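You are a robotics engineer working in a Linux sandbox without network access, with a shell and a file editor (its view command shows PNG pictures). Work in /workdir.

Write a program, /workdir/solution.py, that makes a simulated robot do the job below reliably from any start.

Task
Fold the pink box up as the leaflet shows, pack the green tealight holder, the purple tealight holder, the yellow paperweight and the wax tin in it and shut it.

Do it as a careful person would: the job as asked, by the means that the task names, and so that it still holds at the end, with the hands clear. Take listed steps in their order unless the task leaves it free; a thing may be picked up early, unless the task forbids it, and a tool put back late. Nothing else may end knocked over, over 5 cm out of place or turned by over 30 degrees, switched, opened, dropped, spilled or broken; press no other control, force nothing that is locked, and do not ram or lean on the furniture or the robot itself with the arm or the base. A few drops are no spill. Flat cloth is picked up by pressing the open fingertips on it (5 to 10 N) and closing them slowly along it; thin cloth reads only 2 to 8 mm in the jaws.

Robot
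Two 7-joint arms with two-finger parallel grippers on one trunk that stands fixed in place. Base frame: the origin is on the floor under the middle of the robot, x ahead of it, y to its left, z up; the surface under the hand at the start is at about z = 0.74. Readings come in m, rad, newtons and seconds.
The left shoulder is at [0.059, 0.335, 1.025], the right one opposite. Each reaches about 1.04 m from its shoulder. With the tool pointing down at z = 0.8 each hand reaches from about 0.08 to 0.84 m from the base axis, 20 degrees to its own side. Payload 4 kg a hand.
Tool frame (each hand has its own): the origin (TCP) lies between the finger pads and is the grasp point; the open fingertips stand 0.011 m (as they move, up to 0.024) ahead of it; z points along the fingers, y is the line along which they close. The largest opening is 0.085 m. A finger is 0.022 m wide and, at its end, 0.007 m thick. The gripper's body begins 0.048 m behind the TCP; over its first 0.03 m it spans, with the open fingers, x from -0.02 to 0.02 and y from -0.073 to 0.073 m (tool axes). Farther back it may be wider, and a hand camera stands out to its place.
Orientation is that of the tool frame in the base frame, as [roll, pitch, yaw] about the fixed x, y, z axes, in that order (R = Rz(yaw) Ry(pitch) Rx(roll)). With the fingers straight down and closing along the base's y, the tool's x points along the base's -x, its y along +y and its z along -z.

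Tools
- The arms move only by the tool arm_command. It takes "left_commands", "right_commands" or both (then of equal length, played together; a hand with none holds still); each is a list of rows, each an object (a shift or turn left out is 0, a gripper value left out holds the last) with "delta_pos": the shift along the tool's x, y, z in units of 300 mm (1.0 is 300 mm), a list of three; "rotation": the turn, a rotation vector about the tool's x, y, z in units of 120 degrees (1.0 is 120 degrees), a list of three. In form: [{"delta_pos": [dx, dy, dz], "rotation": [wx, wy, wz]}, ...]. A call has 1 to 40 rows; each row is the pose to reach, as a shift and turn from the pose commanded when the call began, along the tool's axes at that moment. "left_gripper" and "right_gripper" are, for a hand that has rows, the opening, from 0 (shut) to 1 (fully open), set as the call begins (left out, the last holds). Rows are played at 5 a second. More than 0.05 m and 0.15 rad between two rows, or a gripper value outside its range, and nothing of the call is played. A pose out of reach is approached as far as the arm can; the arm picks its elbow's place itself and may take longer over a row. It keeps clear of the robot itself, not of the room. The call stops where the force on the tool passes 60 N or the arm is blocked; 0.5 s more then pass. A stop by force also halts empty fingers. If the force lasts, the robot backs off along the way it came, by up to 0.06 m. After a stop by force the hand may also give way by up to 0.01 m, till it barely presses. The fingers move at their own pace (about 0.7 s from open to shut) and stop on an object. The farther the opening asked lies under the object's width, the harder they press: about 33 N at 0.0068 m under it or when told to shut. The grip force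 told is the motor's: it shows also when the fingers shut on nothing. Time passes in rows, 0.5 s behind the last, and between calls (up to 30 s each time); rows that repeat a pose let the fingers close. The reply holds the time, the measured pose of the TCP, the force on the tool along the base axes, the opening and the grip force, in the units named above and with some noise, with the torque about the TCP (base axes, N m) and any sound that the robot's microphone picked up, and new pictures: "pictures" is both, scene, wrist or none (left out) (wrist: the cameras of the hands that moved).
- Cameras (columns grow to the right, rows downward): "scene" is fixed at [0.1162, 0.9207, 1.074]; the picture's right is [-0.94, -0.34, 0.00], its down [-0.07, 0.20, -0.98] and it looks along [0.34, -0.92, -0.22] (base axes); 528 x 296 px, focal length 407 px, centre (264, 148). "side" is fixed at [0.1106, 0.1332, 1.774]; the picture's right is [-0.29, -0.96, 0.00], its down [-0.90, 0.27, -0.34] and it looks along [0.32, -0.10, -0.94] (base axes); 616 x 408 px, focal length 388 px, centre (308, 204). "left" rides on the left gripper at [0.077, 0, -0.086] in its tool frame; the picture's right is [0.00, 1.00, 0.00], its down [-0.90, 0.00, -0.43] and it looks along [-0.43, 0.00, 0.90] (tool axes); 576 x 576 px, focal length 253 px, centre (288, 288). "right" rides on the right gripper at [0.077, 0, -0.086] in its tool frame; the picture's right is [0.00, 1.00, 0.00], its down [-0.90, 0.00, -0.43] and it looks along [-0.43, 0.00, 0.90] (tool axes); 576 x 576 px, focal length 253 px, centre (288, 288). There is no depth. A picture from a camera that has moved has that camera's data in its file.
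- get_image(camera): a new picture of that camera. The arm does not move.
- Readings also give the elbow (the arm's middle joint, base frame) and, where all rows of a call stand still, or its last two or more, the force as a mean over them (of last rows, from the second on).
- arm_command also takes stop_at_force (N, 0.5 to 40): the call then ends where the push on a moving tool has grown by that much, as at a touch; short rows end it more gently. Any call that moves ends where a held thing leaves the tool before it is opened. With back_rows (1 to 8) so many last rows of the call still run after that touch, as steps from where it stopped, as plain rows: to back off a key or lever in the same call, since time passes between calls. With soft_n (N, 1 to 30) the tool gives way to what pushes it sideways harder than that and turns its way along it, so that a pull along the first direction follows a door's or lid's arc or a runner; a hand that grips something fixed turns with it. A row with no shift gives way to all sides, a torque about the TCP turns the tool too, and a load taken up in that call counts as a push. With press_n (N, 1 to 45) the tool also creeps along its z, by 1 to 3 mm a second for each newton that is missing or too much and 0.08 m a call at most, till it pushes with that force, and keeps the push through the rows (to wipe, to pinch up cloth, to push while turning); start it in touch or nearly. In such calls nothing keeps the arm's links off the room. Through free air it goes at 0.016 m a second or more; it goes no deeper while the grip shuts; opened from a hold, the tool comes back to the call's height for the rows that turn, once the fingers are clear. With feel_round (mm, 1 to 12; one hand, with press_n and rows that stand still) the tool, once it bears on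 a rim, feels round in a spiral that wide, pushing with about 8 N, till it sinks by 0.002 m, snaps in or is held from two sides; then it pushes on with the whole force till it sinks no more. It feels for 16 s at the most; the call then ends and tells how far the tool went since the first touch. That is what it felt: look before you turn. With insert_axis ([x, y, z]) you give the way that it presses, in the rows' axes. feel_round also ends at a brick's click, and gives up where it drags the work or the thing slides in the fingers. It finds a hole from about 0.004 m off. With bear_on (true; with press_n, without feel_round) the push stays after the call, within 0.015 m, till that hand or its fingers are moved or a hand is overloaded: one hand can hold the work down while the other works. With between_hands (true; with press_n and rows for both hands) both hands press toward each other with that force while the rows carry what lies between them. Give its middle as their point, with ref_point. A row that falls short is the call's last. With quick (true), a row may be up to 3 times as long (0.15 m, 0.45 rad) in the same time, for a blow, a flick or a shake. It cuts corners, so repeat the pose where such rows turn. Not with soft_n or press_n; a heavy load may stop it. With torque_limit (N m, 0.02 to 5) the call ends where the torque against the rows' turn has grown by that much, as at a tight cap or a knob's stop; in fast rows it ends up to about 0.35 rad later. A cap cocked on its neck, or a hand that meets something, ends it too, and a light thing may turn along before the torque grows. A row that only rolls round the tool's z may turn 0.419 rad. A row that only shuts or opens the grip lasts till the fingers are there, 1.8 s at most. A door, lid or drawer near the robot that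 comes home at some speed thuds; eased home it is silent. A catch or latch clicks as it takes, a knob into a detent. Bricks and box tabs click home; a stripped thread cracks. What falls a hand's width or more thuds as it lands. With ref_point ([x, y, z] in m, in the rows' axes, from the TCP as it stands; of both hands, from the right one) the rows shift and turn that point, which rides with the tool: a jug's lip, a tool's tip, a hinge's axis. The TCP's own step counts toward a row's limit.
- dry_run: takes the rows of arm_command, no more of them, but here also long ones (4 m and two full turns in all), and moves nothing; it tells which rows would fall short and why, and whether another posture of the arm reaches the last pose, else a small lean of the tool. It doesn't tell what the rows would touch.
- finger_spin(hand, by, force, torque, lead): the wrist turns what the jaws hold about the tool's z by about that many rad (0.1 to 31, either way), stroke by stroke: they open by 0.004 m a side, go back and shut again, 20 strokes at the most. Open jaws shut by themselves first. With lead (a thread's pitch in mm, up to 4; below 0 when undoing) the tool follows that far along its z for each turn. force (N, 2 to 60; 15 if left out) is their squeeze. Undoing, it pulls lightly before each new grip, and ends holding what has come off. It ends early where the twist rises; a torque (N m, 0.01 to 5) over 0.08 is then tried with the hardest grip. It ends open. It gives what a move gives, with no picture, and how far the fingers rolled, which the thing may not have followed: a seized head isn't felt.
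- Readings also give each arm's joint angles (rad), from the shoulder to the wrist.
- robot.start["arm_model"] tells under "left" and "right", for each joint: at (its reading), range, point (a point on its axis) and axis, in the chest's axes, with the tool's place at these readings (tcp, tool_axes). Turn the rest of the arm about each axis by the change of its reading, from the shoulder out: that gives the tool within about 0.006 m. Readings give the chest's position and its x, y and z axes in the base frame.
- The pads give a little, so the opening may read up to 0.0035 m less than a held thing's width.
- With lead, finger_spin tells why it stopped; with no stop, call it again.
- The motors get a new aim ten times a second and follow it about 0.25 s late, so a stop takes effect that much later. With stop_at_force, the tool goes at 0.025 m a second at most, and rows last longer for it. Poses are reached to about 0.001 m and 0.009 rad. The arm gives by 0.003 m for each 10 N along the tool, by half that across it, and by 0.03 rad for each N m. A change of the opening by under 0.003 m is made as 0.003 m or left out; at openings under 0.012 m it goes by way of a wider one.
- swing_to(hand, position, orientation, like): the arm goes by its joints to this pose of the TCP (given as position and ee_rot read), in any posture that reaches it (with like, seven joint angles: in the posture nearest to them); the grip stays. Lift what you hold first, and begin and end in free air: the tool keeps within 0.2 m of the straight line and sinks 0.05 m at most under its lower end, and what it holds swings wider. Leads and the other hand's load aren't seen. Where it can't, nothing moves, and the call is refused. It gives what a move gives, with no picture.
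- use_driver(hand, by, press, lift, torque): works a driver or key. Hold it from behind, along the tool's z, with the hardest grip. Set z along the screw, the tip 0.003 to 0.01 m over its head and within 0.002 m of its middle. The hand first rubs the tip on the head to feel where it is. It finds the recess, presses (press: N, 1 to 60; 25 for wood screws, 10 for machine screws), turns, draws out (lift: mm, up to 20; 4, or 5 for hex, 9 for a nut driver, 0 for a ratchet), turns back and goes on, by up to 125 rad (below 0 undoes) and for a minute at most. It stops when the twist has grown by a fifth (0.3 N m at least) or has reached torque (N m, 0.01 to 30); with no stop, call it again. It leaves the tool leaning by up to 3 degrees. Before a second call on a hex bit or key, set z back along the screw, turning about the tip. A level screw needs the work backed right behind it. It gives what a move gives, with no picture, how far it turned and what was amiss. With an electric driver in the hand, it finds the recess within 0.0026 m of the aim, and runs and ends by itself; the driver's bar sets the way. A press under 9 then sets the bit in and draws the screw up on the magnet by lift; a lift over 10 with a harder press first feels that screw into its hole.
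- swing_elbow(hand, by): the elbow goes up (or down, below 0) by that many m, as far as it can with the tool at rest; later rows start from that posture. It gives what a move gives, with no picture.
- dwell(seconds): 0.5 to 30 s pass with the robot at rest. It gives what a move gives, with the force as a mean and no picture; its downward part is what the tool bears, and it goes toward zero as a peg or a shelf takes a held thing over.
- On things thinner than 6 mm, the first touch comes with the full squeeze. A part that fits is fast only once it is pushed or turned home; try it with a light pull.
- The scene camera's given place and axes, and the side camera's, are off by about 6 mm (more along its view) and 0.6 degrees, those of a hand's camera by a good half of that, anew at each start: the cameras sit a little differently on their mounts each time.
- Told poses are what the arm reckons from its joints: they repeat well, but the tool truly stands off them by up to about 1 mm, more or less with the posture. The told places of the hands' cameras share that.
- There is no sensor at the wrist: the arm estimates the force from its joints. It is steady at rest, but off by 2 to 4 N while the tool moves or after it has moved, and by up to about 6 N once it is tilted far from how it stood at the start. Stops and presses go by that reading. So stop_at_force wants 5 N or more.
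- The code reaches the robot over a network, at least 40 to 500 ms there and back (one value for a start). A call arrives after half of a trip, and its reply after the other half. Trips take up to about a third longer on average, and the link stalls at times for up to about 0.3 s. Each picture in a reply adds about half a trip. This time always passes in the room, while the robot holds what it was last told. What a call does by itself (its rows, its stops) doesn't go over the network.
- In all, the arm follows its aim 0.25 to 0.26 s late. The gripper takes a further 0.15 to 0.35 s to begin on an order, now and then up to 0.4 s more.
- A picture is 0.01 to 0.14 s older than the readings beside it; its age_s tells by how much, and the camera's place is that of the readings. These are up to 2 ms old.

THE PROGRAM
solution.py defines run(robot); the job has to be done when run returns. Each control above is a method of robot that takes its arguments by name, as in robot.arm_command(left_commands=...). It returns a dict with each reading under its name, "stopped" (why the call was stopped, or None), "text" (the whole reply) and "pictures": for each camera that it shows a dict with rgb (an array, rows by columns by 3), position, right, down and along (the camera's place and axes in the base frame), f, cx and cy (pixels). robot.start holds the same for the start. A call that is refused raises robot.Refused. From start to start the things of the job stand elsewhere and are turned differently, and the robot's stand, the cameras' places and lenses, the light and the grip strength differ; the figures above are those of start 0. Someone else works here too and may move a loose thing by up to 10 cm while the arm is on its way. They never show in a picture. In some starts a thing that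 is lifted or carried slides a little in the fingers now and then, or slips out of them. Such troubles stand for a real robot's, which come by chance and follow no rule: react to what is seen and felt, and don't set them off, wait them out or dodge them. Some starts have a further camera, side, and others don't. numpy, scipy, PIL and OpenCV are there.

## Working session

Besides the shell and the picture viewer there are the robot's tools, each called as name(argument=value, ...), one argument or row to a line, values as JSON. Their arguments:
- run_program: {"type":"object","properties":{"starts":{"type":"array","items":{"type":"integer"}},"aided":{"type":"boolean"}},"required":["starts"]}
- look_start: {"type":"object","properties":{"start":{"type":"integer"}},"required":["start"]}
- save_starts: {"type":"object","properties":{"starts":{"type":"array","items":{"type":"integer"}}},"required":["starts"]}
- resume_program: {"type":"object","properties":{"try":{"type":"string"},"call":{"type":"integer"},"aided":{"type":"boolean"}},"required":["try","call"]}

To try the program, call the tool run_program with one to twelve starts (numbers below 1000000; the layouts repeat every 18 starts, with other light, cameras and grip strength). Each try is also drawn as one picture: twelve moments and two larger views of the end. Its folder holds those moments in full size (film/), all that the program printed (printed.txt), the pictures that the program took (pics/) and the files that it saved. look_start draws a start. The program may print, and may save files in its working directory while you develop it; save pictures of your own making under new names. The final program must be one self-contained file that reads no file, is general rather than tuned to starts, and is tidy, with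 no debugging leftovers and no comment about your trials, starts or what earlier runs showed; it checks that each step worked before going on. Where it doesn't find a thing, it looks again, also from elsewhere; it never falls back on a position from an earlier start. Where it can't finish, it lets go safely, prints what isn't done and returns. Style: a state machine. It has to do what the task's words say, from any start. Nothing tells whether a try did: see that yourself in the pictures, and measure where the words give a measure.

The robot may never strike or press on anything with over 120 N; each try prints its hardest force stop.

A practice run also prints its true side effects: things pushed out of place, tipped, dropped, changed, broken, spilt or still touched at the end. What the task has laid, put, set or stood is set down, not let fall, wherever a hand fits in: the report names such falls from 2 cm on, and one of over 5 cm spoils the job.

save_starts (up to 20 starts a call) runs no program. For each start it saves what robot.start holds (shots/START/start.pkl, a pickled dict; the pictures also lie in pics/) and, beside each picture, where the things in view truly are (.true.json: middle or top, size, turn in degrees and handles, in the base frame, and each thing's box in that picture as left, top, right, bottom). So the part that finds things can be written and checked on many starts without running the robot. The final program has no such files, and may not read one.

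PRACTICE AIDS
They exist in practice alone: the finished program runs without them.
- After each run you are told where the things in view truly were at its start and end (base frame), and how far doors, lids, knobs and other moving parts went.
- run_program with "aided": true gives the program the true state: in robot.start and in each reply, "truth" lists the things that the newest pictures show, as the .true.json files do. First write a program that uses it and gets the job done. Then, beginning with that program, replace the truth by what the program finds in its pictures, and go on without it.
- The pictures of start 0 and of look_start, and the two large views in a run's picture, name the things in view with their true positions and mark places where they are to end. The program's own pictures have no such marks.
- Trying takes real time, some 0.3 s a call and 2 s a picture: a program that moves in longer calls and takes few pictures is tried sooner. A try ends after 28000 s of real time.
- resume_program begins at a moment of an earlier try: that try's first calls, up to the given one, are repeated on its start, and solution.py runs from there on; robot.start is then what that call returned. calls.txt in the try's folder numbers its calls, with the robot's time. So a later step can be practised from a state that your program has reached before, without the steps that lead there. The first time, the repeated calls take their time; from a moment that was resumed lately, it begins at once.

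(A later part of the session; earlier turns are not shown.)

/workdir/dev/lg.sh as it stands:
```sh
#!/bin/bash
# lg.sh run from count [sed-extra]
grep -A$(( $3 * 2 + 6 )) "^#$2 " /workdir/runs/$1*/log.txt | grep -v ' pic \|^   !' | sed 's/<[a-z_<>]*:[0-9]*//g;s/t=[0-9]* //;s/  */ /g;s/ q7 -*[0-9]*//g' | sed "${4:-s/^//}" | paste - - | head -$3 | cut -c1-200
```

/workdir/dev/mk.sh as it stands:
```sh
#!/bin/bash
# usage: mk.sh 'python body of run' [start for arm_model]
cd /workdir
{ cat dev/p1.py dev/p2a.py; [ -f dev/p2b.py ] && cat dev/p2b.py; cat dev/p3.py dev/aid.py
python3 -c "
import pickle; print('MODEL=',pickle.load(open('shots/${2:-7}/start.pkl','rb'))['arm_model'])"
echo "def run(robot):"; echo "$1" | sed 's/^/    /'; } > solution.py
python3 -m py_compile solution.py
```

```bash
cd /workdir; cat dev/sim.py; ls runs/033_start7; bash dev/lg.sh 033 94 60
```

```text
import mujoco, numpy as np, cv2, copy
from scipy.spatial.transform import Rotation as Rot
from scipy.spatial import ConvexHull
import os; KC=float(os.environ.get("KC",1)); KP=float(os.environ.get("KP",.02))
HANDS=('left','right')
def mir(p): return [(-x,y) for x,y in p]
def sym(p): return p+mir(p)[::-1]
EF=[(88.5,-68.2),(134,-68.2),(134,-107.8),(124,-128.3),(88.5,-128.3)]; EB=[(88.5,68.2),(134,68.2),(134,104.3),(124,125.2),(88.5,125.2)]
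SD=[(86.6,-68.2),(135.8,-68.2),(135.8,68.2),(86.6,68.2)]; WG=[(82.2,127),(90,128.8),(100.3,135.3),(111.3,148.8),(123.2,173.8),(123.2,231.8),(82.2,247.2)]
# name,parent,outline,pivot,axis,crease length
PAN=[('right side','base',SD,(86.6,0),(0,-1),136),('left side','base',mir(SD),(-86.6,0),(0,1),136),
('right front ear','right side',EF,(111,-68.2),(-1,0),46),('left front ear','left side',mir(EF),(-111,-68.2),(-1,0),46),
('right back ear','right side',EB,(111,68.2),(1,0),46),('left back ear','left side',mir(EB),(-111,68.2),(1,0),46),
('front wall','base',sym([(87.5,-71.6),(87.5,-120.7)]),(0,-71.6),(-1,0),173),('wall top','front wall',sym([(83.8,-120.7),(83.8,-127.6)]),(0,-120.7),(-1,0),168),
('inner wall','wall top',sym([(83.8,-127.6),(81,-174.4)]),(0,-127.6),(-1,0),168),
('back wall','base',sym([(86.6,71.6),(86.6,120.8)]),(0,71.6),(1,0),173),('lid','back wall',sym([(82.2,120.8),(82.2,253.6)]),(0,120.8),(1,0),164),
('lid flap','lid',sym([(77.2,253.6),(65.7,294.3)]),(0,253.6),(1,0),154),
('right lid wing','lid',WG,(82.2,190),(0,-1),120),('left lid wing','lid',mir(WG),(-82.2,190),(0,1),120)]
def fm(a,s=1e-3): return ' '.join('%.6g'%(x*s) for x in np.ravel(a))
def build(mu_cc,mu_t,mu_p,mu_f,items):
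    meshes=[]
    def mesh(n,v): meshes.append('<mesh name="%s" vertex="%s"/>'%(n,fm(v))); return n
    prism=lambda o:[(x,y,z) for x,y in o for z in (-1.5,1.5)]
    def rects(R): return ''.join('<geom class="c" type="box" pos="%s" size="%s"/>'%(fm([(a+b)/2,(c+d)/2,0]),fm([(b-a)/2,(d-c)/2,1.5])) for a,b,c,d in R)
    def kids(par):
        s=''
        for n,p,o,pv,ax,L in PAN:
            if p==par: s+='<body name="%s"><joint name="%s" pos="%s 0" axis="%d %d 0" armature="3e-5" damping="%g" stiffness="1"/><geom class="c" mesh="%s"/>%s</body>'%(n,n,fm(pv),*ax,L*4e-5,mesh(n,prism(o)),kids(n)+(rects([(31,64,-177.4,-170),(-64,-31,-177.4,-170)]) if n=='inner wall' else ''))
        return s
    box='<body name="base" pos="0 0 0.7415"><freejoint/>%s%s</body>'%(rects([(-86.6,86.6,-62.4,71.6),(-86.6,86.6,-71.6,-66.8),(-86.6,-66,-66.8,-62.4),(66,86.6,-66.8,-62.4),(-29.5,29.5,-66.8,-62.4)]),kids('base'))
    ex=lambda pts,w:[(x,y,z) for y,z in pts for x in (-w,w)]
    f0=-25.6
    mesh('pad',ex([(f0,51),(f0+4.2,51),(f0+7.5,48),(f0+7.5,13.5),(f0,13.5)],11)); mesh('rib',ex([(f0+4.2,51),(f0+13.5,41),(f0+13.5,13.5),(f0+2,13.5)],7.5))
    mesh('fol',ex([(f0+2,13),(f0+13.5,15),(5,2),(3,-5),(-22,1)],13.5)); mesh('spr',ex([(-5,4),(4,-5),(42,40),(33,48)],19.5)); mesh('cpl',ex([(-5,0),(5,-3),(11,47),(1,49)],9)); mesh('drv',ex([(-5,-6),(-5,6),(35,2),(35,-9)],10))
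    hands='';eq='';act='';ten=''
    for h in HANDS:
        f=''
        for k,q in (('a','1 0 0 0'),('b','0 0 0 1')):
            n=h+k; sg=1 if k=='a' else -1
            f+=f'''<body name="{n}drv" pos="0 {sg*.0306} .0549" quat="{q}"><joint name="{n}drv" axis="1 0 0" range="0 .83" armature=".005" damping=".1" solreflimit=".005 1"/><geom class="g" mesh="drv"/>
<body name="{n}cpl" pos="0 .0315 -.0041"><joint axis="1 0 0" range="-1.57 0" stiffness="{KC}" springref="{KP/KC}" armature=".001" solreflimit=".005 1" solimplimit=".95 .99 .001"/><geom class="g" mesh="cpl"/></body></body>
<body name="{n}spr" pos="0 {sg*.0132} .0609" quat="{q}"><joint axis="1 0 0" range="-.2967 .85" armature=".001" stiffness=".05" springref="2.62" damping=".00125"/><geom class="g" mesh="spr"/>
<body name="{n}fol" pos="0 .055 .0375"><joint axis="1 0 0" pos="0 -.018 .0065" range="-.8727 .8727" armature=".001"/><geom class="g" mesh="fol"/><geom class="g" mesh="rib"/><geom class="g" name="{n}pad" mesh="pad" friction="{mu_p}" priority="2"/><site name="{n}pad" pos="0 {f0/1000} .032"/></body></body>'''
            eq+=f'<connect anchor="0 0 0" body1="{n}fol" body2="{n}cpl" solimp=".95 .99 .001" solref=".005 1"/>'
        eq+=f'<joint joint1="{h}adrv" joint2="{h}bdrv" solimp=".95 .99 .001" solref=".005 1"/>'
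        ten+=f'<fixed name="{h}"><joint joint="{h}adrv" coef=".5"/><joint joint="{h}bdrv" coef=".5"/></fixed>'
        hands+=f'''<body name="{h}aim" mocap="true"><site name="{h}aim"/></body><body name="{h}"><freejoint name="{h}"/><inertial pos="0 0 0" mass="1.5" diaginertia=".01 .01 .01"/><site name="{h}tcp"/>
<body name="{h}b" pos="0 0 -.1384"><geom class="g" type="box" size=".02 .037 .012" pos="0 0 .066"/><geom class="g" type="cylinder" size=".04 .03" pos="0 0 .024"/><geom class="g" type="cylinder" size=".047 .08" pos="0 0 -.086"/><geom class="g" type="box" size=".02 .022 .015" pos=".075 0 .036"/>{f}</body></body>'''
        for i,(kp,kv) in enumerate([(1900,100)]*3+[(33,1.3)]*3): act+=f'<position site="{h}tcp" refsite="{h}aim" gear="{fm(np.eye(6)[i],1)}" kp="{kp}" kv="{kv}"/>'
        act+=f'<position tendon="{h}" kp="100" kv="5" forcerange="-3.6 3.6"/>'
    it=''
    for k,p in enumerate(items):
        x,y,r,h,yaw=(*p,.026,.022,None)[:5] if len(p)==2 else p
        shape='type="cylinder" size="%g %g"'%(r,h/2) if yaw is None else 'type="mesh" mesh="%s"'%mesh('it%d'%k,[(r*1000*np.cos(np.radians(yaw+a)),r*1000*np.sin(np.radians(yaw+a)),z*h*500) for a in range(0,360,60) for z in (-1,1)])
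        it+='<body name="it%d" pos="%g %g %g"><freejoint/><geom %s mass=".06" contype="1" conaffinity="15"/></body>'%(k,x,y,.7431+h/2,shape)
    xml=f'''<mujoco><compiler angle="radian"/><option timestep="0.002" integrator="implicitfast" cone="elliptic" impratio="10" noslip_iterations="3"><flag multiccd="enable"/></option>
<default><geom solref=".004 1" solimp=".95 .99 .001"/><default class="c"><geom type="mesh" density="170" friction="{mu_cc}" contype="1" conaffinity="15"/></default><default class="g"><geom type="mesh" density="500" friction="{mu_f}" priority="1" contype="2" conaffinity="9"/></default></default>
<asset>{''.join(meshes)}</asset><worldbody><geom type="plane" size="2 2 1" pos="0 0 .74" friction="{mu_t}" priority="1" contype="8" conaffinity="3"/>{box}{hands}{it}</worldbody><contact><pair geom1="leftapad" geom2="leftbpad" solref=".004 1" solimp=".95 .99 .001"/><pair geom1="rightapad" geom2="rightbpad" solref=".004 1" solimp=".95 .99 .001"/></contact><tendon>{ten}</tendon><equality>{eq}<joint name="latch" joint1="inner wall" polycoef="1.5708 0 0 0 0" active="false"/><joint joint1="wall top" polycoef="1.5708 0 0 0 0" active="false"/><joint joint1="front wall" polycoef="1.5708 0 0 0 0" active="false"/></equality><actuator>{act}</actuator></mujoco>'''
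    xml=xml.replace('<body name="left','<body gravcomp="1" name="left').replace('<body name="right','<body gravcomp="1" name="right')
    for n,*_ in PAN: xml=xml.replace('<body gravcomp="1" name="%s"'%n,'<body name="%s"'%n)
    return mujoco.MjModel.from_xml_string(xml)
class Sim:
    def __init__(s,mu_cc=.5,mu_t=.45,mu_p=.8,mu_f=.5,My=1.,ratio=.57,peaks={},items=(),off=(0,0,0),q0={},mi=.06):
        s.m=m=build(mu_cc,mu_t,mu_p,mu_f,items); s.d=d=mujoco.MjData(m); s.names=[p[0] for p in PAN]; s.ratio=ratio; s.off=off
        s.j=np.array([m.joint(n).id for n in s.names]); s.q=m.jnt_qposadr[s.j]; s.My=np.array([p[5] for p in PAN])*My/1000
        s.peak=np.radians([max(10,peaks.get(n,10)) for n in s.names]); s.rest=s.restof(s.peak); d.qpos[s.q]=[np.radians(q0[n]) if n in q0 else r for n,r in zip(s.names,s.rest)]; d.eq_active[-3:]=bool(q0); s.cmd={}; s.grip={h:1. for h in HANDS}; s.gq={h:0. for h in HANDS}; s.film=[]; s.maxf=0; s.heard=''
        for h,y in (('left',-.3),('right',.3)):
            a=m.joint(h).qposadr[0]; d.qpos[a:a+7]=[y,0,1,0,0,1,0]; s.cmd[h]=(np.array([y,0,1.]),Rot.from_quat([0,1,0,0])); s.aim(h,*s.cmd[h])
        s.steps(100); s.start=s.reply()
    def restof(s,p): return np.maximum(0,s.ratio*(p-np.radians(10)))
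    def aim(s,h,p,R): i=s.m.body(h+'aim').mocapid[0]; s.d.mocap_pos[i]=p; s.d.mocap_quat[i]=R.as_quat(scalar_first=True)
    def steps(s,n):
        m,d=s.m,s.d
        for _ in range(n//5):
            q=d.qpos[s.q]; up=q>s.peak; s.rest=np.where(up,s.rest+s.restof(q)-s.restof(s.peak),s.rest); s.peak=np.maximum(s.peak,q)
            e=s.peak-s.rest; lo=np.maximum(0,s.rest-e-q)*s.ratio; s.rest=s.rest-lo; s.peak=s.peak-lo/s.ratio
            m.jnt_stiffness[s.j]=s.My/(s.peak-s.rest); m.qpos_spring[s.q]=s.rest
            for k,h in enumerate(HANDS):
                w=np.arcsin(.037/.0575)-np.arcsin((.037-(1-s.grip[h])*.0426)/.0575)+(.06 if s.grip[h]==0 else 0); s.gq[h]+=np.clip(w-s.gq[h],-.012,.012); d.ctrl[7*k+6]=s.gq[h]
            mujoco.mj_step(m,d,5)
    def meas(s,h): b=s.d.body(h); return b.xpos.copy(),Rot.from_matrix(b.xmat.reshape(3,3))
    def force(s,h): k=7*HANDS.index(h); return -s.cmd_R(h).apply(s.d.actuator_force[k:k+3])
    def cmd_R(s,h): return Rot.from_quat(s.d.mocap_quat[s.m.body(h+'aim').mocapid[0]],scalar_first=True)
    def locked(s): return s.d.qpos[s.q][6:9].sum()>4.62 and s.d.qpos[s.q][6]>1.45
    def ang(s): return dict(zip(s.names,np.degrees(s.d.qpos[s.q])))
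    def reply(s,stop=None):
        d=s.d; r={'t':d.time,'stopped':stop,'text':'t:'+('\nsound: '+s.heard if s.heard else ''),'pictures':{}}; s.heard=''
        for k,h in enumerate(HANDS):
            p,R=s.meas(h); r.update({h+'_position':p,h+'_ee_rot':R.as_euler('xyz'),h+'_force':np.round(s.force(h),1),h+'_opening':float(np.linalg.norm(d.site(h+'apad').xpos-d.site(h+'bpad').xpos)),h+'_finger_force':round(float(d.actuator_force[7*k+6])*9.2,1),h+'_joint angles':[0]*7})
        b=d.body('base'); M=b.xmat.reshape(3,3)
        r['truth']=[{'name':'pink box '+n,'now':a} for n,a in s.ang().items()]+[{'name':'pink box','centre':np.round(b.xpos+[s.off[0]/1000,s.off[1]/1000,0],4).tolist(),'yaw':round(float(np.degrees(np.arctan2(M[1,0],M[0,0])))+s.off[2],1),'tilt':round(float(np.degrees(np.arccos(min(1,M[2,2])))))}]
        return r
    def get_image(s,camera): return s.reply()
    def dwell(s,seconds): s.steps(int(seconds*500)); return s.reply()
    def arm_command(s,stop_at_force=None,pictures=None,**kw):
        hs=[h for h in HANDS if h+'_commands' in kw]; base=dict(s.cmd); stop=None; f0={h:s.force(h) for h in hs}
        for h in hs: s.grip[h]=kw.get(h+'_gripper',s.grip[h])
        for i in range(len(kw[hs[0]+'_commands'])):
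            prev=dict(s.cmd); new={}
            for h in hs: r=kw[h+'_commands'][i]; p,R=base[h]; new[h]=(p+R.apply(np.array(r['delta_pos'])*.3),R*Rot.from_rotvec(np.array(r['rotation'])*np.radians(120)))
            n=20 if not stop_at_force else max(20,int(max(np.linalg.norm(new[h][0]-prev[h][0]) for h in hs)/.00025))
            dR={h:(prev[h][1].inv()*new[h][1]).as_rotvec() for h in hs}; RR={h:prev[h][1]*Rot.from_rotvec(np.outer(np.arange(1,n+1)/n,dR[h])) for h in hs}
            for k in range(n):
                for h in hs: t=(k+1)/n; s.cmd[h]=(prev[h][0]*(1-t)+new[h][0]*t,RR[h][k]); s.aim(h,*s.cmd[h])
                s.steps(5)
                if stop_at_force and any(np.linalg.norm(s.force(h)-f0[h])>stop_at_force+5 for h in hs): stop='the force on the tool changed by as much as was asked'; break
            if any(np.linalg.norm(s.force(h))>60 for h in hs): stop='force over 60'
            s.maxf=max([s.maxf]+[np.linalg.norm(s.force(h)) for h in hs])
            if stop:
                for h in HANDS: s.cmd[h]=s.meas(h); s.aim(h,*s.cmd[h])
                break
        s.steps(200); s.film.append((s.d.geom_xpos.copy(),s.d.geom_xmat.copy())); return s.reply(stop)
    def draw(s,frames,views=((0,0),),c=(0,0,40),sc=1.6,size=(320,260),out='dev/a.png',cols=4):
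        m=s.m; ims=[]
        for i in frames:
            P,M=s.film[i]
            for azm,el in views:
                a,e=np.radians([azm,el]); v=np.array([np.cos(e)*np.cos(a),np.cos(e)*np.sin(a),np.sin(e)]); r=np.array([-np.sin(a),np.cos(a),0]); u=np.cross(v,r)
                X,Y=np.meshgrid(np.arange(size[0]),np.arange(size[1])); im=np.full((size[1],size[0],3),235,np.uint8); zb=np.full(im.shape[:2],-1e9)
                for g in range(1,m.ngeom):
                    z=m.geom_size[g]
                    if m.geom_type[g]==7: k=m.geom_dataid[g]; V=m.mesh_vert[m.mesh_vertadr[k]:m.mesh_vertadr[k]+m.mesh_vertnum[k]]
                    elif m.geom_type[g]==6: V=np.array([[i,j,k] for i in (-1,1) for j in (-1,1) for k in (-1,1)])*z
                    else: V=np.array([[z[0]*np.cos(t),z[0]*np.sin(t),k*z[1]] for t in np.arange(12)*np.pi/6 for k in (-1,1)])
                    W=(V@M[g].reshape(3,3).T+P[g]-[0,0,.74])*1000-c; Q=np.stack([size[0]/2+sc*W@r,size[1]/2-sc*W@u,W@v],1); H=ConvexHull(Q)
                    n=m.body(m.geom_bodyid[g]).name; card=n in s.names or n=='base'; col=np.array([(250,150,180),(120,200,120),(130,160,250),(240,200,90)][('ear' in n)+2*('wing' in n or 'inner' in n)+3*('flap' in n or 'top' in n)] if card else (110,110,110))
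                    for t,q in zip(H.simplices,H.equations):
                        if q[2]>1e-4:
                            mk=np.zeros(im.shape[:2],np.uint8); cv2.fillConvexPoly(mk,np.round(Q[t,:2]*16).astype(np.int32),1,shift=4); yy,xx=np.nonzero(mk); zz=np.minimum(-(q[0]*xx+q[1]*yy+q[3])/q[2],Q[t,2].max()); ok=zz>zb[yy,xx]
                            nn=q[:3]*[sc,sc,1]; nn/=np.linalg.norm(nn); zb[yy[ok],xx[ok]]=zz[ok]; im[yy[ok],xx[ok]]=col*(.45+.55*abs(nn@[.3,-.5,.8]))
                cv2.putText(im,str(i),(3,12),0,.4,(0,0,0)); ims.append(im)
        ims+=[ims[0]*0]*(-len(ims)%cols); cv2.imwrite(out,np.vstack([np.hstack(ims[k:k+cols]) for k in range(0,len(ims),cols)])[...,::-1])

def tray(**kw):
    pk={**{n:(133 if 'side' in n else 162) for n,*_ in PAN[:6]},'front wall':91,'wall top':98,'inner wall':108,**kw.pop('peaks',{})}
    return Sim(peaks=pk,q0={n:90 for n in ('left side','right side','left front ear','right front ear','front wall','wall top','inner wall')},**kw)
calls.txt
film
film.png
log.txt
looks.jsonl
pics
printed.txt
solution.py
```

```bash
cd /workdir; cat runs/033_start7/log.txt | cut -c1-220 | head -70; tail -5 runs/033_start7/solution.py | cut -c1-200
```

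```text
#1 pic left Ls=70 Rs=70 LF=86 RF=88 LB=86 RB=88 [0.427, 0.035, 0.741] -103.0 0
#2 pic right Ls=70 Rs=70 LF=86 RF=88 LB=86 RB=88 [0.427, 0.035, 0.741] -103.0 0
#3 t=196 travel:315<approach:469<hold:488 | l9 [-0.3 19.9 91.6] F[-1  0  1] g0.0 q7 -23
      Ls=70 Rs=70 LF=86 RF=88 LB=86 RB=88 [0.427, 0.035, 0.741] -103.0 0
#4 pic left Ls=70 Rs=70 LF=86 RF=88 LB=86 RB=88 [0.427, 0.035, 0.741] -103.0 0
#5 t=197 approach:472<hold:488<lock_front:639 | l1 [-0.5 19.9 91.6] F[-1  0  1] g0.0 q7 -23
      Ls=70 Rs=70 LF=86 RF=88 LB=86 RB=88 [0.427, 0.035, 0.741] -103.0 0
#6 t=198 bear:478<hold:489<lock_front:639 | l2 [-0.5 20.4 11.5] F[1 0 0] g0.0 q7 -23
      Ls=70 Rs=70 LF=86 RF=88 LB=86 RB=88 [0.427, 0.035, 0.741] -103.0 0
#7 t=201 bear:482<hold:489<lock_front:639 | l10 [-0.5 20.2  3. ] F[ 0  8 34] g0.0 q7 -23
      Ls=70 Rs=70 LF=86 RF=88 LB=86 RB=88 [0.427, 0.035, 0.741] -103.0 0
#8 t=205 travel:315<approach:469<lock_front:640 | r13 [   0.1 -192.1   89.8] F[ 0 -1  0] g0.0 q7 76
      Ls=70 Rs=70 LF=86 RF=88 LB=86 RB=88 [0.426, 0.035, 0.741] -103.0 0
#9 pic right Ls=70 Rs=70 LF=86 RF=88 LB=86 RB=88 [0.426, 0.035, 0.741] -103.0 0
#10 t=207 approach:472<lock_front:640<dev_run:1016 | r1 [  -0.  -191.7   89.9] F[-1 -1  0] g0.0 q7 75
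      Ls=70 Rs=70 LF=86 RF=88 LB=86 RB=88 [0.426, 0.035, 0.741] -103.0 0
#11 t=208 crimp:523<lock_front:642<dev_run:1016 | r3 [   0.4 -192.7    5.1] F[3 0 0] g0.0 q7 69
      Ls=70 Rs=70 LF=86 RF=88 LB=86 RB=88 [0.426, 0.035, 0.741] -103.0 0
#12 t=210 crimp:524<lock_front:642<dev_run:1016 | r4 [  -0.1 -192.4   -0.2] F[3 1 6] g0.0 q7 69
      Ls=70 Rs=70 LF=86 RF=88 LB=86 RB=88 [0.426, 0.035, 0.741] -103.0 0
#13 t=211 crimp:526<lock_front:642<dev_run:1016 | r5 [   0.3 -184.4   -0.1] F[ 2 -6  4] g0.0 q7 71
      Ls=70 Rs=70 LF=86 RF=88 LB=86 RB=88 [0.426, 0.035, 0.741] -103.0 0
#14 t=212 crimp:531<lock_front:642<dev_run:1016 | r1 [   0.3 -184.4   -0.1] F[ 0 -9  3] g0.0 q7 71
      Ls=70 Rs=70 LF=86 RF=88 LB=86 RB=88 [0.426, 0.035, 0.741] -103.0 0
#15 t=218 crimp:532<lock_front:642<dev_run:1016 | r22 [   0.4 -177.6   28.4] F[ -2 -13   4] g0.0 q7 74
      Ls=70 Rs=70 LF=86 RF=88 LB=86 RB=88 fw=3 top=14 in=14 [0.426, 0.035, 0.741] -103.0 0
#16 t=221 crimp:534<lock_front:642<dev_run:1016 | r14 [   0.4 -169.8   33.8] F[3 0 0] g0.0 q7 74
      Ls=70 Rs=70 LF=86 RF=88 LB=86 RB=88 fw=4 top=14 in=29 [0.426, 0.035, 0.741] -103.0 0
#17 t=222 crimp:536<lock_front:642<dev_run:1016 | r1 [  -0.1 -178.1   34.6] F[ 3  1 -1] g0.0 q7 73
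      Ls=70 Rs=70 LF=86 RF=88 LB=86 RB=88 top=9 in=20 [0.426, 0.035, 0.741] -103.0 0
#18 t=223 lift:262<lock_front:643<dev_run:1016 | r2 [   0.1 -179.2   90.2] F[ 0  0 -2] g0.0 q7 76
      Ls=70 Rs=70 LF=86 RF=88 LB=86 RB=88 top=9 in=20 [0.426, 0.035, 0.741] -103.0 0
#19 pic right Ls=70 Rs=70 LF=86 RF=88 LB=86 RB=88 top=9 in=20 [0.426, 0.035, 0.741] -103.0 0
#20 t=226 let_go:496<retreat:500<dev_run:1018 | l5 [-0.9 20.5 10.2] F[ 0  0 -1] g0.0 q7 -23
      Ls=70 Rs=70 LF=86 RF=88 LB=86 RB=88 top=9 in=20 [0.426, 0.036, 0.741] -103.0 0
#21 t=227 lift:262<retreat:501<dev_run:1018 | l3 [ -1.   21.1 110.4] F[ 0  0 -1] g0.0 q7 -24 | r3 [   0.3 -178.3  110.1] F[ 0  1 -1] g0.0 q7 78
      Ls=70 Rs=70 LF=86 RF=88 LB=86 RB=88 top=9 in=20 [0.426, 0.036, 0.741] -103.0 0
#22 t=232 retreat:505<dev_run:1018<run:1024 | l19 [-243.6  -56.5  126.7] F[0 1 0] g0.0 q7 5 | r19 [243.9  55.9 126.2] F[ 1  0 -1] g0.0 q7 84
      Ls=70 Rs=70 LF=86 RF=88 LB=86 RB=88 top=9 in=20 [0.426, 0.036, 0.741] -103.0 0
    print([(n[:3],np.round(moved(np.linalg.inv(job.eyes.box),np.array(spy.T[n]['centre'])*1000)).tolist(),spy.T[n]['tilt']) for n in THINGS if n in spy.T])
    return job
MODEL= {'left': {'at': [-0.51609, 0.47927, -1.03655, 1.5495, 0.41905, 1.35507, 2.57558], 'range': [[-3.05433, 3.05433], [-2.19911, 2.19911], [-3.05433, 3.05433], [0.03491, 2.53073], [-3.05433, 3.05433
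def run(robot):
    dev_run(robot,5,14,MODEL,tries=1)
```

```bash
cd /workdir; cat dev/lib0.py; cat runs/022_start7/printed.txt | head -60; tail -30 runs/022_start7/solution.py
```

```text
import numpy as np, json, pickle, os, time
from scipy.spatial.transform import Rotation as Rot
np.set_printoptions(precision=4, suppress=True, linewidth=200)
HANDS=('left','right')
def rot(axis,deg): 
    a=np.array(axis,float); return Rot.from_rotvec(a/np.linalg.norm(a)*np.radians(deg)).as_matrix()
def pose(p,R):
    T=np.eye(4); T[:3,:3]=R; T[:3,3]=p; return T
def frame(z,x):
    z=np.array(z,float); z/=np.linalg.norm(z); x=np.array(x,float); x=x-z*(x@z); x/=np.linalg.norm(x)
    return np.column_stack([x,np.cross(z,x),z])
def tip_ahead(opening):
    y=0.037-(0.0853-opening)/2
    return 0.011+np.sqrt(0.0575**2-y*y)-0.044
def interp(A,B,t):
    w=Rot.from_matrix(A[:3,:3].T@B[:3,:3]).as_rotvec()
    return pose(A[:3,3]*(1-t)+B[:3,3]*t, A[:3,:3]@Rot.from_rotvec(w*t).as_matrix())
class Rig:
    def __init__(s,robot):
        s.r=robot; s.last=robot.start if 'left_position' in robot.start else {**robot.dwell(seconds=0.5),**robot.start}; s.cmd={h:s.meas(h) for h in HANDS}; s.n=0
    def meas(s,h):
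        return pose(s.last[h+'_position'],Rot.from_euler('xyz',s.last[h+'_ee_rot']).as_matrix())
    def note(s,rep):
        old=s.last; s.last=dict(old); s.last.update(rep); s.n+=1; return rep
    def go(s,left=None,right=None,step=0.04,turn=0.12,gl=None,gr=None,hold=0,**kw):
        paths={h:p for h,p in (('left',left),('right',right)) if p is not None}
        paths={h:([p] if isinstance(p,np.ndarray) else list(p)) for h,p in paths.items()}
        m=max(len(p) for p in paths.values())
        for h in paths: paths[h]=[s.cmd[h]]+paths[h]+[paths[h][-1]]*(m-len(paths[h]))
        rows={h:[] for h in paths}
        for i in range(m):
            n=1
            for h,p in paths.items():
                d=np.linalg.norm(p[i+1][:3,3]-p[i][:3,3]); a=Rot.from_matrix(p[i][:3,:3].T@p[i+1][:3,:3]).magnitude()
                n=max(n,int(np.ceil(d/step-1e-6)),int(np.ceil(a/turn-1e-6)))
            for h,p in paths.items(): rows[h]+=[interp(p[i],p[i+1],(k+1)/n) for k in range(n)]
        for h in rows: rows[h]+=[rows[h][-1]]*hold
        N=len(next(iter(rows.values()))); pics=kw.pop('pictures',None)
        for a in range(0,N,40):
            args=dict(kw)
            for h in rows:
                C=s.cmd[h]; out=[]
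                for T in rows[h][a:a+40]:
                    D=np.linalg.inv(C)@T
                    out.append({'delta_pos':(D[:3,3]/0.3).tolist(),'rotation':(Rot.from_matrix(D[:3,:3]).as_rotvec()/np.radians(120)).tolist()})
                args[h+'_commands']=out
                g=gl if h=='left' else gr
                if g is not None and a==0: args[h+'_gripper']=float(g)
            if pics and a+40>=N: args['pictures']=pics
            rep=s.note(s.r.arm_command(**args))
            with open('log.txt','a') as f:
                f.write('#%d t=%.1f rows=%d %s\n'%(s.n,rep['t'],min(40,N-a),kw))
                for h in rows: f.write('   %s want %s err %s rot %.1f F %s q %s\n'%(h,rows[h][min(a+40,N)-1][:3,3],np.round(1000*(s.meas(h)[:3,3]-rows[h][min(a+40,N)-1][:3,3]),1),np.degrees(Rot.from_matrix(s.meas(h)[:3,:3].T@rows[h][min(a+40,N)-1][:3,:3]).magnitude()),rep[h+'_force'],rep[h+'_joint angles']))
                for l in rep['text'].split('\n'):
                    if not l.startswith(('t:','left_','right_','chest','left joints','right joints')): f.write('   ! '+l+'\n')
            for h in rows:
                s.cmd[h]=rows[h][min(a+40,N)-1]
                if rep['stopped'] or 'press_n' in kw or 'soft_n' in kw or np.linalg.norm(s.cmd[h][:3,3]-s.meas(h)[:3,3])>0.015: s.cmd[h]=s.meas(h)
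            if rep['stopped']:
                if 'held thing' not in rep['stopped']: s.cmd={h:s.meas(h) for h in HANDS}
                s.why=rep['stopped']; print('  STOP',rep['stopped'][:90]) if 'as much as was asked' not in rep['stopped'] else 0; break
        return rep
    def sync(s): s.cmd={h:s.meas(h) for h in HANDS}
    def pic(s,cam):
        rep=s.r.get_image(camera=cam); s.n+=1
        if 'truth' in rep: s.last['truth']=rep['truth']
        return rep
    def show(s,tag=''):
        print(tag,'#%d t=%.1f'%(s.n,s.last['t']),*['%s p%s e%s F%s o%.4f'%(h[0],np.array(s.last[h+'_position']),np.round((s.meas(h)[:3,3]-s.cmd[h][:3,3])*1000,1),np.round(s.last[h+'_force'],1),s.last[h+'_opening']) for h in HANDS])
def things(rep):
    t=rep['truth']; t=t['things'] if isinstance(t,dict) else t
    return {x['name']:x for x in t}
def angles(rep):
    return {n[9:]:t['now'] for n,t in things(rep).items() if 'now' in t}
def box_from_truth(rep):
    T=things(rep); b=T['pink box']; c=np.array(b['centre']); y=np.radians(b['yaw'])
    return pose([c[0],c[1],0.74],rot([0,0,1],np.degrees(y)))
def tipT(B,p,z,x,opening=0.0):
    """TCP pose with the fingertip middle at p (mm, box frame)."""
    R=frame(z,x); return B@pose(np.array(p,float)/1000-R[:,2]*tip_ahead(opening),R)
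def lean(deg,az):
    """tool z for a hand whose body leans by deg toward azimuth az (box frame)"""
    d,a=np.radians(deg),np.radians(az); return np.array([-np.sin(d)*np.cos(a),-np.sin(d)*np.sin(a),-np.cos(d)])
def az(a): return np.array([np.cos(np.radians(a)),np.sin(np.radians(a)),0])
def tell(g,tag,cam='side',keys=None):
    rep=g.pic(cam); A=angles(rep); T=things(rep)
    b=T.get('pink box',{})
    print('   >>',tag,'#%d'%g.n,{k:v for k,v in A.items() if abs(v)>0.6},b.get('centre'),b.get('yaw'),b.get('tilt'))
    return A
def btip(g,B,h):
    T=np.linalg.inv(B)@g.meas(h); return np.round((T[:3,3]+T[:3,2]*tip_ahead(g.last[h+'_opening']))*1000,1)
def bshow(g,B,tag=''):
    print(tag,'#%d t=%.1f'%(g.n,g.last['t']),*['%s tip%s F%s o%.1f'%(h[0],btip(g,B,h),np.round(B[:3,:3].T@np.array(g.last[h+'_force']),1),1000*g.last[h+'_opening']) for h in HANDS],*[l for l in g.last['text'].split('\n') if 'sound' in l.lower() or 'hear' in l.lower()])
def v3(*a): return np.array(a,float)
def cs(d): return np.cos(np.radians(d)),np.sin(np.radians(d))
class Sec:
    """section across a hinge lying on the table: origin o (mm), u outward azimuth"""
    def __init__(s,B,o,uaz,cam_in=True,z0=0): s.B=B; s.o=v3(o[0],o[1],z0); s.a=uaz; s.u=az(uaz); s.cam=cam_in
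    def edge(s,u,w,l=0):
        c,sn=cs(l); n=-c*s.u+sn*v3(0,0,1)
        return tipT(s.B,s.o+u*s.u+v3(0,0,w)-11*n,lean(l,s.a),n if s.cam else -n)
def corner(th,L):
    c,s=cs(th); return L*c+1.5*s,1.5+L*s-1.5*c
def F(g,B,h): return np.round(B[:3,:3].T@np.array(g.last[h+'_force']),1)
def st(g,B,tag=''):
    print(tag,'#%d'%g.n,*['%s%s F%s'%(h[0],btip(g,B,h),F(g,B,h)) for h in HANDS],[l for l in g.last['text'].split('\n') if ':' not in l or any(k in l.lower() for k in ('sound','hear','click','short'))] or '')
SHORT={'left side':'Ls','right side':'Rs','left front ear':'LF','right front ear':'RF','left back ear':'LB','right back ear':'RB','front wall':'fw','wall top':'top','inner wall':'in','back wall':'bw','lid':'lid','lid flap':'flap','left lid wing':'Lw','right lid wing':'Rw'}
def ang(g,tag='',cams=('side',),only=None):
    A={};b=None
    for c in cams:
        rep=g.pic(c); A.update(angles(rep)); b=things(rep).get('pink box',b)
    A={SHORT[k]:v for k,v in A.items()}
    print('   >>',tag,'#%d'%g.n,' '.join('%s=%.0f'%(k,A[k]) for k in SHORT.values() if k in A and abs(A[k])>0.9 and (only is None or k in only)),b and (b['centre'],b['yaw'],b['tilt']))
    return A
def touch(g,B,h,Tf,z_from,z_to,f=6):
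    g.go(**{h:Tf(z_from)}); g.go(**{h:Tf(z_to)},stop_at_force=f); return btip(g,B,h)[2]
def live(g,tag=''):
    A={SHORT[k]:v for k,v in angles(g.last).items()}
    print('    >',tag,' '.join('%s=%.0f'%(k,A[k]) for k in SHORT.values() if k in A and abs(A[k])>0.9)); return A
def snd(g): return [l for l in g.last['text'].split('\n') if not l.startswith(('t:','left_','right_','chest','left joints','right joints'))] or ''
edge #9 l[   0.2 -182.9   -0.4] F[  0.3 -12.    5.3] r[-1.8 21.9  3.6] F[ 8.1 -4.8 29.9] 
 #10 l[  -0.8 -177.6   23.5] F[ -0.6 -11.2   0.9] r[-2.8 23.8  3.6] F[ 6.5 -1.8 28.6] 
    >  Ls=70 Rs=70 LF=87 RF=87 LB=86 RB=88 fw=5 top=9 in=8
 #11 l[  -0.4 -150.7   47.1] F[ 0.5 -4.2 -1.1] r[-3.3 24.3  3.6] F[ 6.2 -1.3 29.5] 
    >  Ls=70 Rs=70 LF=87 RF=87 LB=86 RB=88 top=51 in=16
    > rel Ls=70 Rs=70 LF=87 RF=87 LB=86 RB=88 top=23 in=3
[0.434 0.038]
pull #15 l[-43.4 -69.   47. ] F[4.9 0.4 5.9] r[-1.1 20.7  3.6] F[ 5.4 -1.3 27.9] 
    >  Ls=90 Rs=70 LF=88 RF=87 LB=86 RB=88 top=23 in=3
stand #18 l[-46.1 -68.6  45.2] F[1.5 0.7 2.3] r[-2.2 70.3 44.9] F[ 2.5 -1.2 10.8] 
    >  Ls=92 Rs=92 LF=88 RF=87 LB=86 RB=88 top=23 in=3
    > alone Ls=92 Rs=92 LF=88 RF=87 LB=86 RB=88 top=23
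[-171.7   22.1] [-0.6 -0.7]  Ls=92 LF=88 RF=87 fw=5 top=30 in=5
[-156.6   45.5] [-2.7 -0.7]  Ls=92 LF=88 RF=87 fw=9 top=40 in=9
[-127.8   66. ] [-3.5 -0.1]  Ls=92 LF=88 RF=88 fw=18 top=56 in=13
[-96.9  74.7] [-2.7  0.2]  Ls=92 LF=89 RF=89 fw=52 top=53 in=10
[-73.2  73.6] [-2.1  0.9]  Ls=92 LF=89 RF=89 fw=72 top=52 in=10
[-57.8  68.2] [-1.1  2.3]  Ls=92 LF=89 RF=89 fw=82 top=58 in=11
[-46.2  59.5] [-2.8  2.9]  Ls=92 LF=90 RF=90 fw=90 top=66 in=12
[-29.3  55.7] [-3.4  2.1]  Ls=92 LF=90 RF=90 fw=89 top=73 in=14
[-25.9  51.2] [-2.7  5.2]  Ls=92 LF=90 RF=90 fw=89 top=75 in=20
[-27.   40.8] [1.4 3.6]  Ls=92 LF=90 RF=90 fw=89 top=88 in=27
[-31.6  32.1] [2.  5.3]  Ls=92 LF=90 RF=90 fw=89 top=98 in=37
[-38.1  19.9] [5.4 5. ]  Ls=92 LF=90 RF=90 fw=89 top=98 in=60
[-47.3  14.1] [3.5 2.7]  Ls=92 LF=90 RF=90 fw=89 top=98 in=61
[-52.2  13.4] [2.3 1.8]  Ls=92 LF=90 RF=90 fw=89 top=97 in=61
[-56.9  12.5] [2.5 0.5]  Ls=92 LF=90 RF=90 fw=89 top=97 in=61
[-62.3  13.1] [1.1 1.1]  Ls=92 LF=90 RF=90 fw=88 top=96 in=55
   >> end #40 Rs=92 LF=88 RF=88 LB=60 RB=62 fw=50 top=56 in=32 ([0.405, 0.048, 0.742], -104.0, 0)
  STOP stopped in row 3 (right hand): the held thing left the tool; the commanded pose is now the
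   >> end #43 Ls=70 Rs=70 LF=87 RF=87 LB=68 RB=69 fw=50 top=56 in=32 ([0.404, 0.048, 0.741], -104.0, 0)
    P=[T(a,other(a,66))[0]]+[T(at(t),other(at(t),63))[0] for t in range(70,91,5)]
    g.go(**{h:P},step=0.008); v and (st(g,B),live(g))
    a=at(90)
    for t in (70,75,80,85,90):
        p,o=T(a,at(t)); g.go(**{h:p,G:o},step=0.004); v and (print(round(g.last[h+'_opening']*1000),F(g,B,h),end=''),live(g))
    p,o=T(a-[0,press],a-[0,press]); g.go(**{h:p},step=0.004); v and (print(round(g.last[h+'_opening']*1000),F(g,B,h),end=''),live(g))

def earpt(th,rho,hgt):
    c,s=cs(th); return 86.6+hgt*c-rho*s,1.5+hgt*s+rho*c
def pull(g,B,w,sg,press=5,v=False):
    T=lambda x,z: tipT(B,[sg*x,-69.5,z],lean(0,0),az(-90))
    x,z=earpt(70,39.6,47.4)
    g.go(**{w:T(x,z+30),'g'+w[0]:0})
    g.go(**{w:[T(x,z+4)]+[T(*earpt(t,39.6,47.4)) for t in range(70,91,5)]+[T(47,48.9-press)]},step=0.008); v and (st(g,B,'pull'),live(g))
def stand2(g,B,h,sg,cam=90,l=6,v=False,press=8):
    T=lambda x,z: tipT(B,[sg*(x-44.7),69.5,z],lean(l,90),az(cam),0.0853)
    x,z=earpt(70,41.9,44.6)
    g.go(**{h:T(x,z+30),'g'+h[0]:1})
    g.go(**{h:[T(x,z+4)]+[T(*earpt(t,41.9,44.6)) for t in range(70,91,5)]+[T(44.7,46.1-press)]},step=0.008); v and (st(g,B,'stand'),live(g))
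def run(robot):
    g=Rig(robot); up(g,'right'); g.sync(); B=box_from_truth(g.pic('side'))
    g.go(left=tipT(B,[-60,-170,120],lean(0,0),az(-90)),right=tipT(B,[0,20,110],lean(0,0),az(180)))
    H=lambda z:tipT(B,[0,20,z],lean(8,90),az(90)); g.go(right=H(100)); g.go(right=H(6)); g.go(right=H(-14),step=.004,hold=1)
    crimp(g,B,'left',Sec(B,(0,-124),-90,False,-0.5),49,75)
    B=box_from_truth(g.pic('side')); print(B[:2,3])
    pull(g,B,'left',-1,v=True)
    g.go(right=H(100))
    stand2(g,B,'right',1,v=True); up(g,'left',dz=0.04); live(g,'alone')
    roll2(g,B,'left','c',-90,True); ang(g,'end',('side','left'))
    up(g,'right'); ang(g,'end',('side','left'))
```

```bash
cd /workdir; grep -v ' pic ' runs/032_start7/log.txt | sed 's/<[a-z_<>]*:[0-9]*//g;s/t=[0-9]* //;s/  */ /g;s/ q7 -*[0-9]*//g;s/L[sFB]=[0-9]* //g;s/R[sFB]=[0-9]* //g' | cut -c1-150 | tail -75; cat runs/032_start7/calls.txt | tail -3
```

```text
 top=1 in=28 [0.426, 0.036, 0.742] -102.0 0
#23 lock_front:660 | r3 [ 32.8 -191.7 8.4] F[1 0 1] g0.0
 top=1 in=28 [0.426, 0.036, 0.742] -102.0 0
#24 lock_front:661 | r34 [ 31.1 -29.9 32.7] F[2 1 3] g0.0
 fw=85 top=13 in=122 [0.428, 0.037, 0.741] -102.0 0
#25 let_go:496 | l3 [ 6.8 73.4 50.7] F[-1 1 0] g84.7
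 fw=85 top=11 in=121 [0.428, 0.037, 0.741] -102.0 0
 ! stopped in row 3 (left hand): the held thing left the tool; the commanded pose is now the measured one
#26 let_go:496 | l1 [ 5. 72.4 49.6] F[ 0 -1 0] g84.7
 fw=85 top=11 in=121 [0.428, 0.037, 0.741] -102.0 0
#27 lift:262 | l2 [ 4.6 72.3 104.4] F[0 0 0] g84.7
 fw=85 top=10 in=121 [0.427, 0.037, 0.741] -102.0 0
#28 seat_tabs:672 | l3 [-111.2 59.2 109.4] F[-1 0 0] g61.9
 fw=85 top=10 in=121 [0.427, 0.037, 0.741] -102.0 0
#29 seat_tabs:673 | l12 [-131.2 29.3 109.6] F[ 0 1 -1] g61.9
 fw=85 top=10 in=122 [0.426, 0.038, 0.741] -102.0 0
#30 seat_tabs:674 | l3 [-56.1 -52.9 90. ] F[0 1 0] g61.9
 fw=86 top=9 in=122 [0.426, 0.038, 0.741] -102.0 0
#31 seat_tabs:675 | l4 [-56.1 -52.1 8.7] F[ 0 0 -1] g61.9
 fw=86 top=9 in=122 [0.426, 0.038, 0.741] -102.0 0
#32 seat_tabs:677 | l4 [-55.7 -54.1 9.3] F[-1 2 0] g43.9
 fw=86 top=9 in=122 [0.426, 0.037, 0.741] -102.0 0
#33 seat_tabs:677 | l4 [-55.8 -59.1 9.3] F[ 1 1 -1] g33.3
 fw=89 top=7 in=136 [0.423, 0.038, 0.743] -102.0 0
#34 seat_tabs:677 | l4 [-56.2 -64.3 9.7] F[ 0 2 -1] g27.5
 fw=90 top=14 in=138 bw=-1 [0.421, 0.039, 0.746] -102.0 2
#35 seat_tabs:680 | r6 [ 31.1 -64. 70.5] F[0 0 0] g0.0
 fw=90 top=20 in=136 bw=-1 [0.422, 0.039, 0.745] -102.0 2
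#36 seat_tabs:682 | l5 [-56.3 -66.3 9.6] F[ 0 1 -1] g23.1
 fw=91 top=25 in=134 bw=-1 [0.421, 0.039, 0.746] -102.0 1
#37 seat_tabs:685 | l2 [-56.1 -66. 9. ] F[ 1 0 -2] g14.3
 fw=91 top=44 in=128 bw=-2 [0.425, 0.038, 0.751] -102.0 6
#38 seat_tabs:685 | l2 [-56.3 -66.4 9.7] F[ 0 0 -2] g9.2
 fw=91 top=57 in=122 bw=-2 [0.427, 0.038, 0.759] -102.0 11
#39 seat_tabs:687 | l5 [-55.5 -67.2 9.5] F[1 0 0] g13.6
 fw=90 top=51 in=123 [0.424, 0.037, 0.743] -102.0 1
#40 bear:478 | r1 [ 31.3 -64.4 61.4] F[ 0 -1 1] g0.0
 fw=90 top=51 in=123 [0.424, 0.037, 0.743] -102.0 1
#41 bear:482 | r7 [ 30.2 -64.2 54.5] F[-1 2 23] g0.0
 fw=90 top=57 in=117 [0.424, 0.038, 0.742] -102.0 0
#42 let_go:496 | r4 [ 29. -61.2 63. ] F[0 0 0] g0.0
 fw=90 top=54 in=120 [0.425, 0.038, 0.742] -102.0 0
#43 seat_tabs:695 | l4 [-56. -65.3 10.1] F[ 1 -1 1] g25.5
 fw=90 top=43 in=115 [0.421, 0.039, 0.741] -101.0 0
#44 seat_tabs:682 | l5 [-56. -66. 9.8] F[ 0 -1 0] g9.2
 fw=91 top=57 in=122 [0.428, 0.037, 0.742] -102.0 0
#45 seat_tabs:687 | l4 [-56. -67.6 10.4] F[ 1 -1 1] g15.3
 fw=90 top=49 in=122 [0.424, 0.038, 0.742] -102.0 0
#46 bear:478 | r1 [ 30.9 -64.3 61.6] F[1 0 0] g0.0
 fw=90 top=50 in=122 [0.424, 0.038, 0.742] -102.0 0
#47 bear:482 | r7 [ 30.7 -63.4 53.9] F[-1 2 23] g0.0
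 fw=90 top=65 in=108 [0.424, 0.038, 0.742] -102.0 0
#48 let_go:496 | r4 [ 29.9 -60.3 62.4] F[ 0 -1 0] g0.0
 fw=90 top=57 in=116 [0.425, 0.038, 0.742] -102.0 0
#49 seat_tabs:695 | l4 [-55.9 -65.1 9.7] F[0 1 1] g25.2
 fw=89 top=48 in=112 [0.422, 0.039, 0.741] -101.0 0
#50 seat_tabs:682 | l5 [-55.8 -66.5 9.2] F[0 0 1] g9.2
 fw=91 top=57 in=122 [0.427, 0.036, 0.742] -102.0 1
#51 seat_tabs:687 | l4 [-56.1 -67.2 9.2] F[0 0 1] g15.0
 fw=90 top=51 in=121 [0.424, 0.038, 0.742] -102.0 0
#52 bear:478 | r1 [ 31. -64.1 61.9] F[1 1 0] g0.0
 fw=90 top=51 in=121 [0.424, 0.038, 0.742] -102.0 0
#53 bear:482 | r7 [ 31.2 -63.1 53.9] F[ 0 3 20] g0.0
 fw=90 top=68 in=107 [0.424, 0.038, 0.742] -102.0 0
#54 let_go:496 | r4 [ 30.7 -60.3 62.3] F[-1 1 0] g0.0
 fw=90 top=60 in=114 [0.425, 0.037, 0.741] -102.0 0
 ! stopped in row 4 (left hand): the held thing left the tool; the commanded pose is now the measured one
#55 let_go:496 | r1 [ 30.9 -62.5 59.8] F[-1 1 1] g0.0
 fw=90 top=59 in=114 [0.425, 0.037, 0.742] -102.0 0
#56 seat_tabs:695 | l4 [-55.3 -65. 10.4] F[-1 1 1] g25.5
 fw=89 top=49 in=110 [0.422, 0.037, 0.741] -101.0 0
#57 lift:262 | l3 [-55.5 -64.6 109.6] F[ 0 1 -1] g25.5 | r3 [ 30.6 -63. 110.1] F[3 0 1] g0.0
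 fw=89 top=46 in=109 [0.427, 0.056, 0.805] -99.0 24
#58 retreat:505 | l9 [-244.8 -51.7 125.7] F[0 0 0] g25.5 | r9 [244.4 51.7 126. ] F[ 1 -1 -1] g0.0
 fw=89 top=45 in=107 [0.467, 0.229, 0.82] -105.0 19
170 326.5 s arm_command
171 328.3 s arm_command
172 331.0 s arm_command
```

```bash
cd /workdir
bash dev/mk.sh 'job=dev_run(robot,99,0,MODEL); arms=job.arms
top=job.resting((36,-66,WALL+CARD),slant(12))
arms.move({"right":raised(top,10)})
for F in (10,20,30,40,50):
    arms.move({"right":arms.pushing("right",top,-F*UP)},step=4,rest=1); print(F,arms.now["right_force"],arms.now["left_force"],arms.gap("left"),arms.clicks,arms.robot.state())
for g in (9,10.5):
    if not arms.clicks:
        arms.grip("left",g); arms.grip("left",g); print(g,arms.now["right_force"],arms.now["left_force"],arms.gap("left"),arms.now["left_finger_force"],arms.clicks,arms.robot.state())
'; sed -n '130,142p' runs/032_start7/calls.txt
```

```text
130 256.8 s arm_command
131 259.0 s arm_command
132 260.1 s arm_command
133 261.2 s arm_command
134 263.0 s arm_command
135 263.3 s get_image
136 264.4 s arm_command
137 265.7 s arm_command
138 273.3 s arm_command
139 275.1 s arm_command
140 276.8 s arm_command
141 278.0 s arm_command
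142 279.4 s arm_command
```

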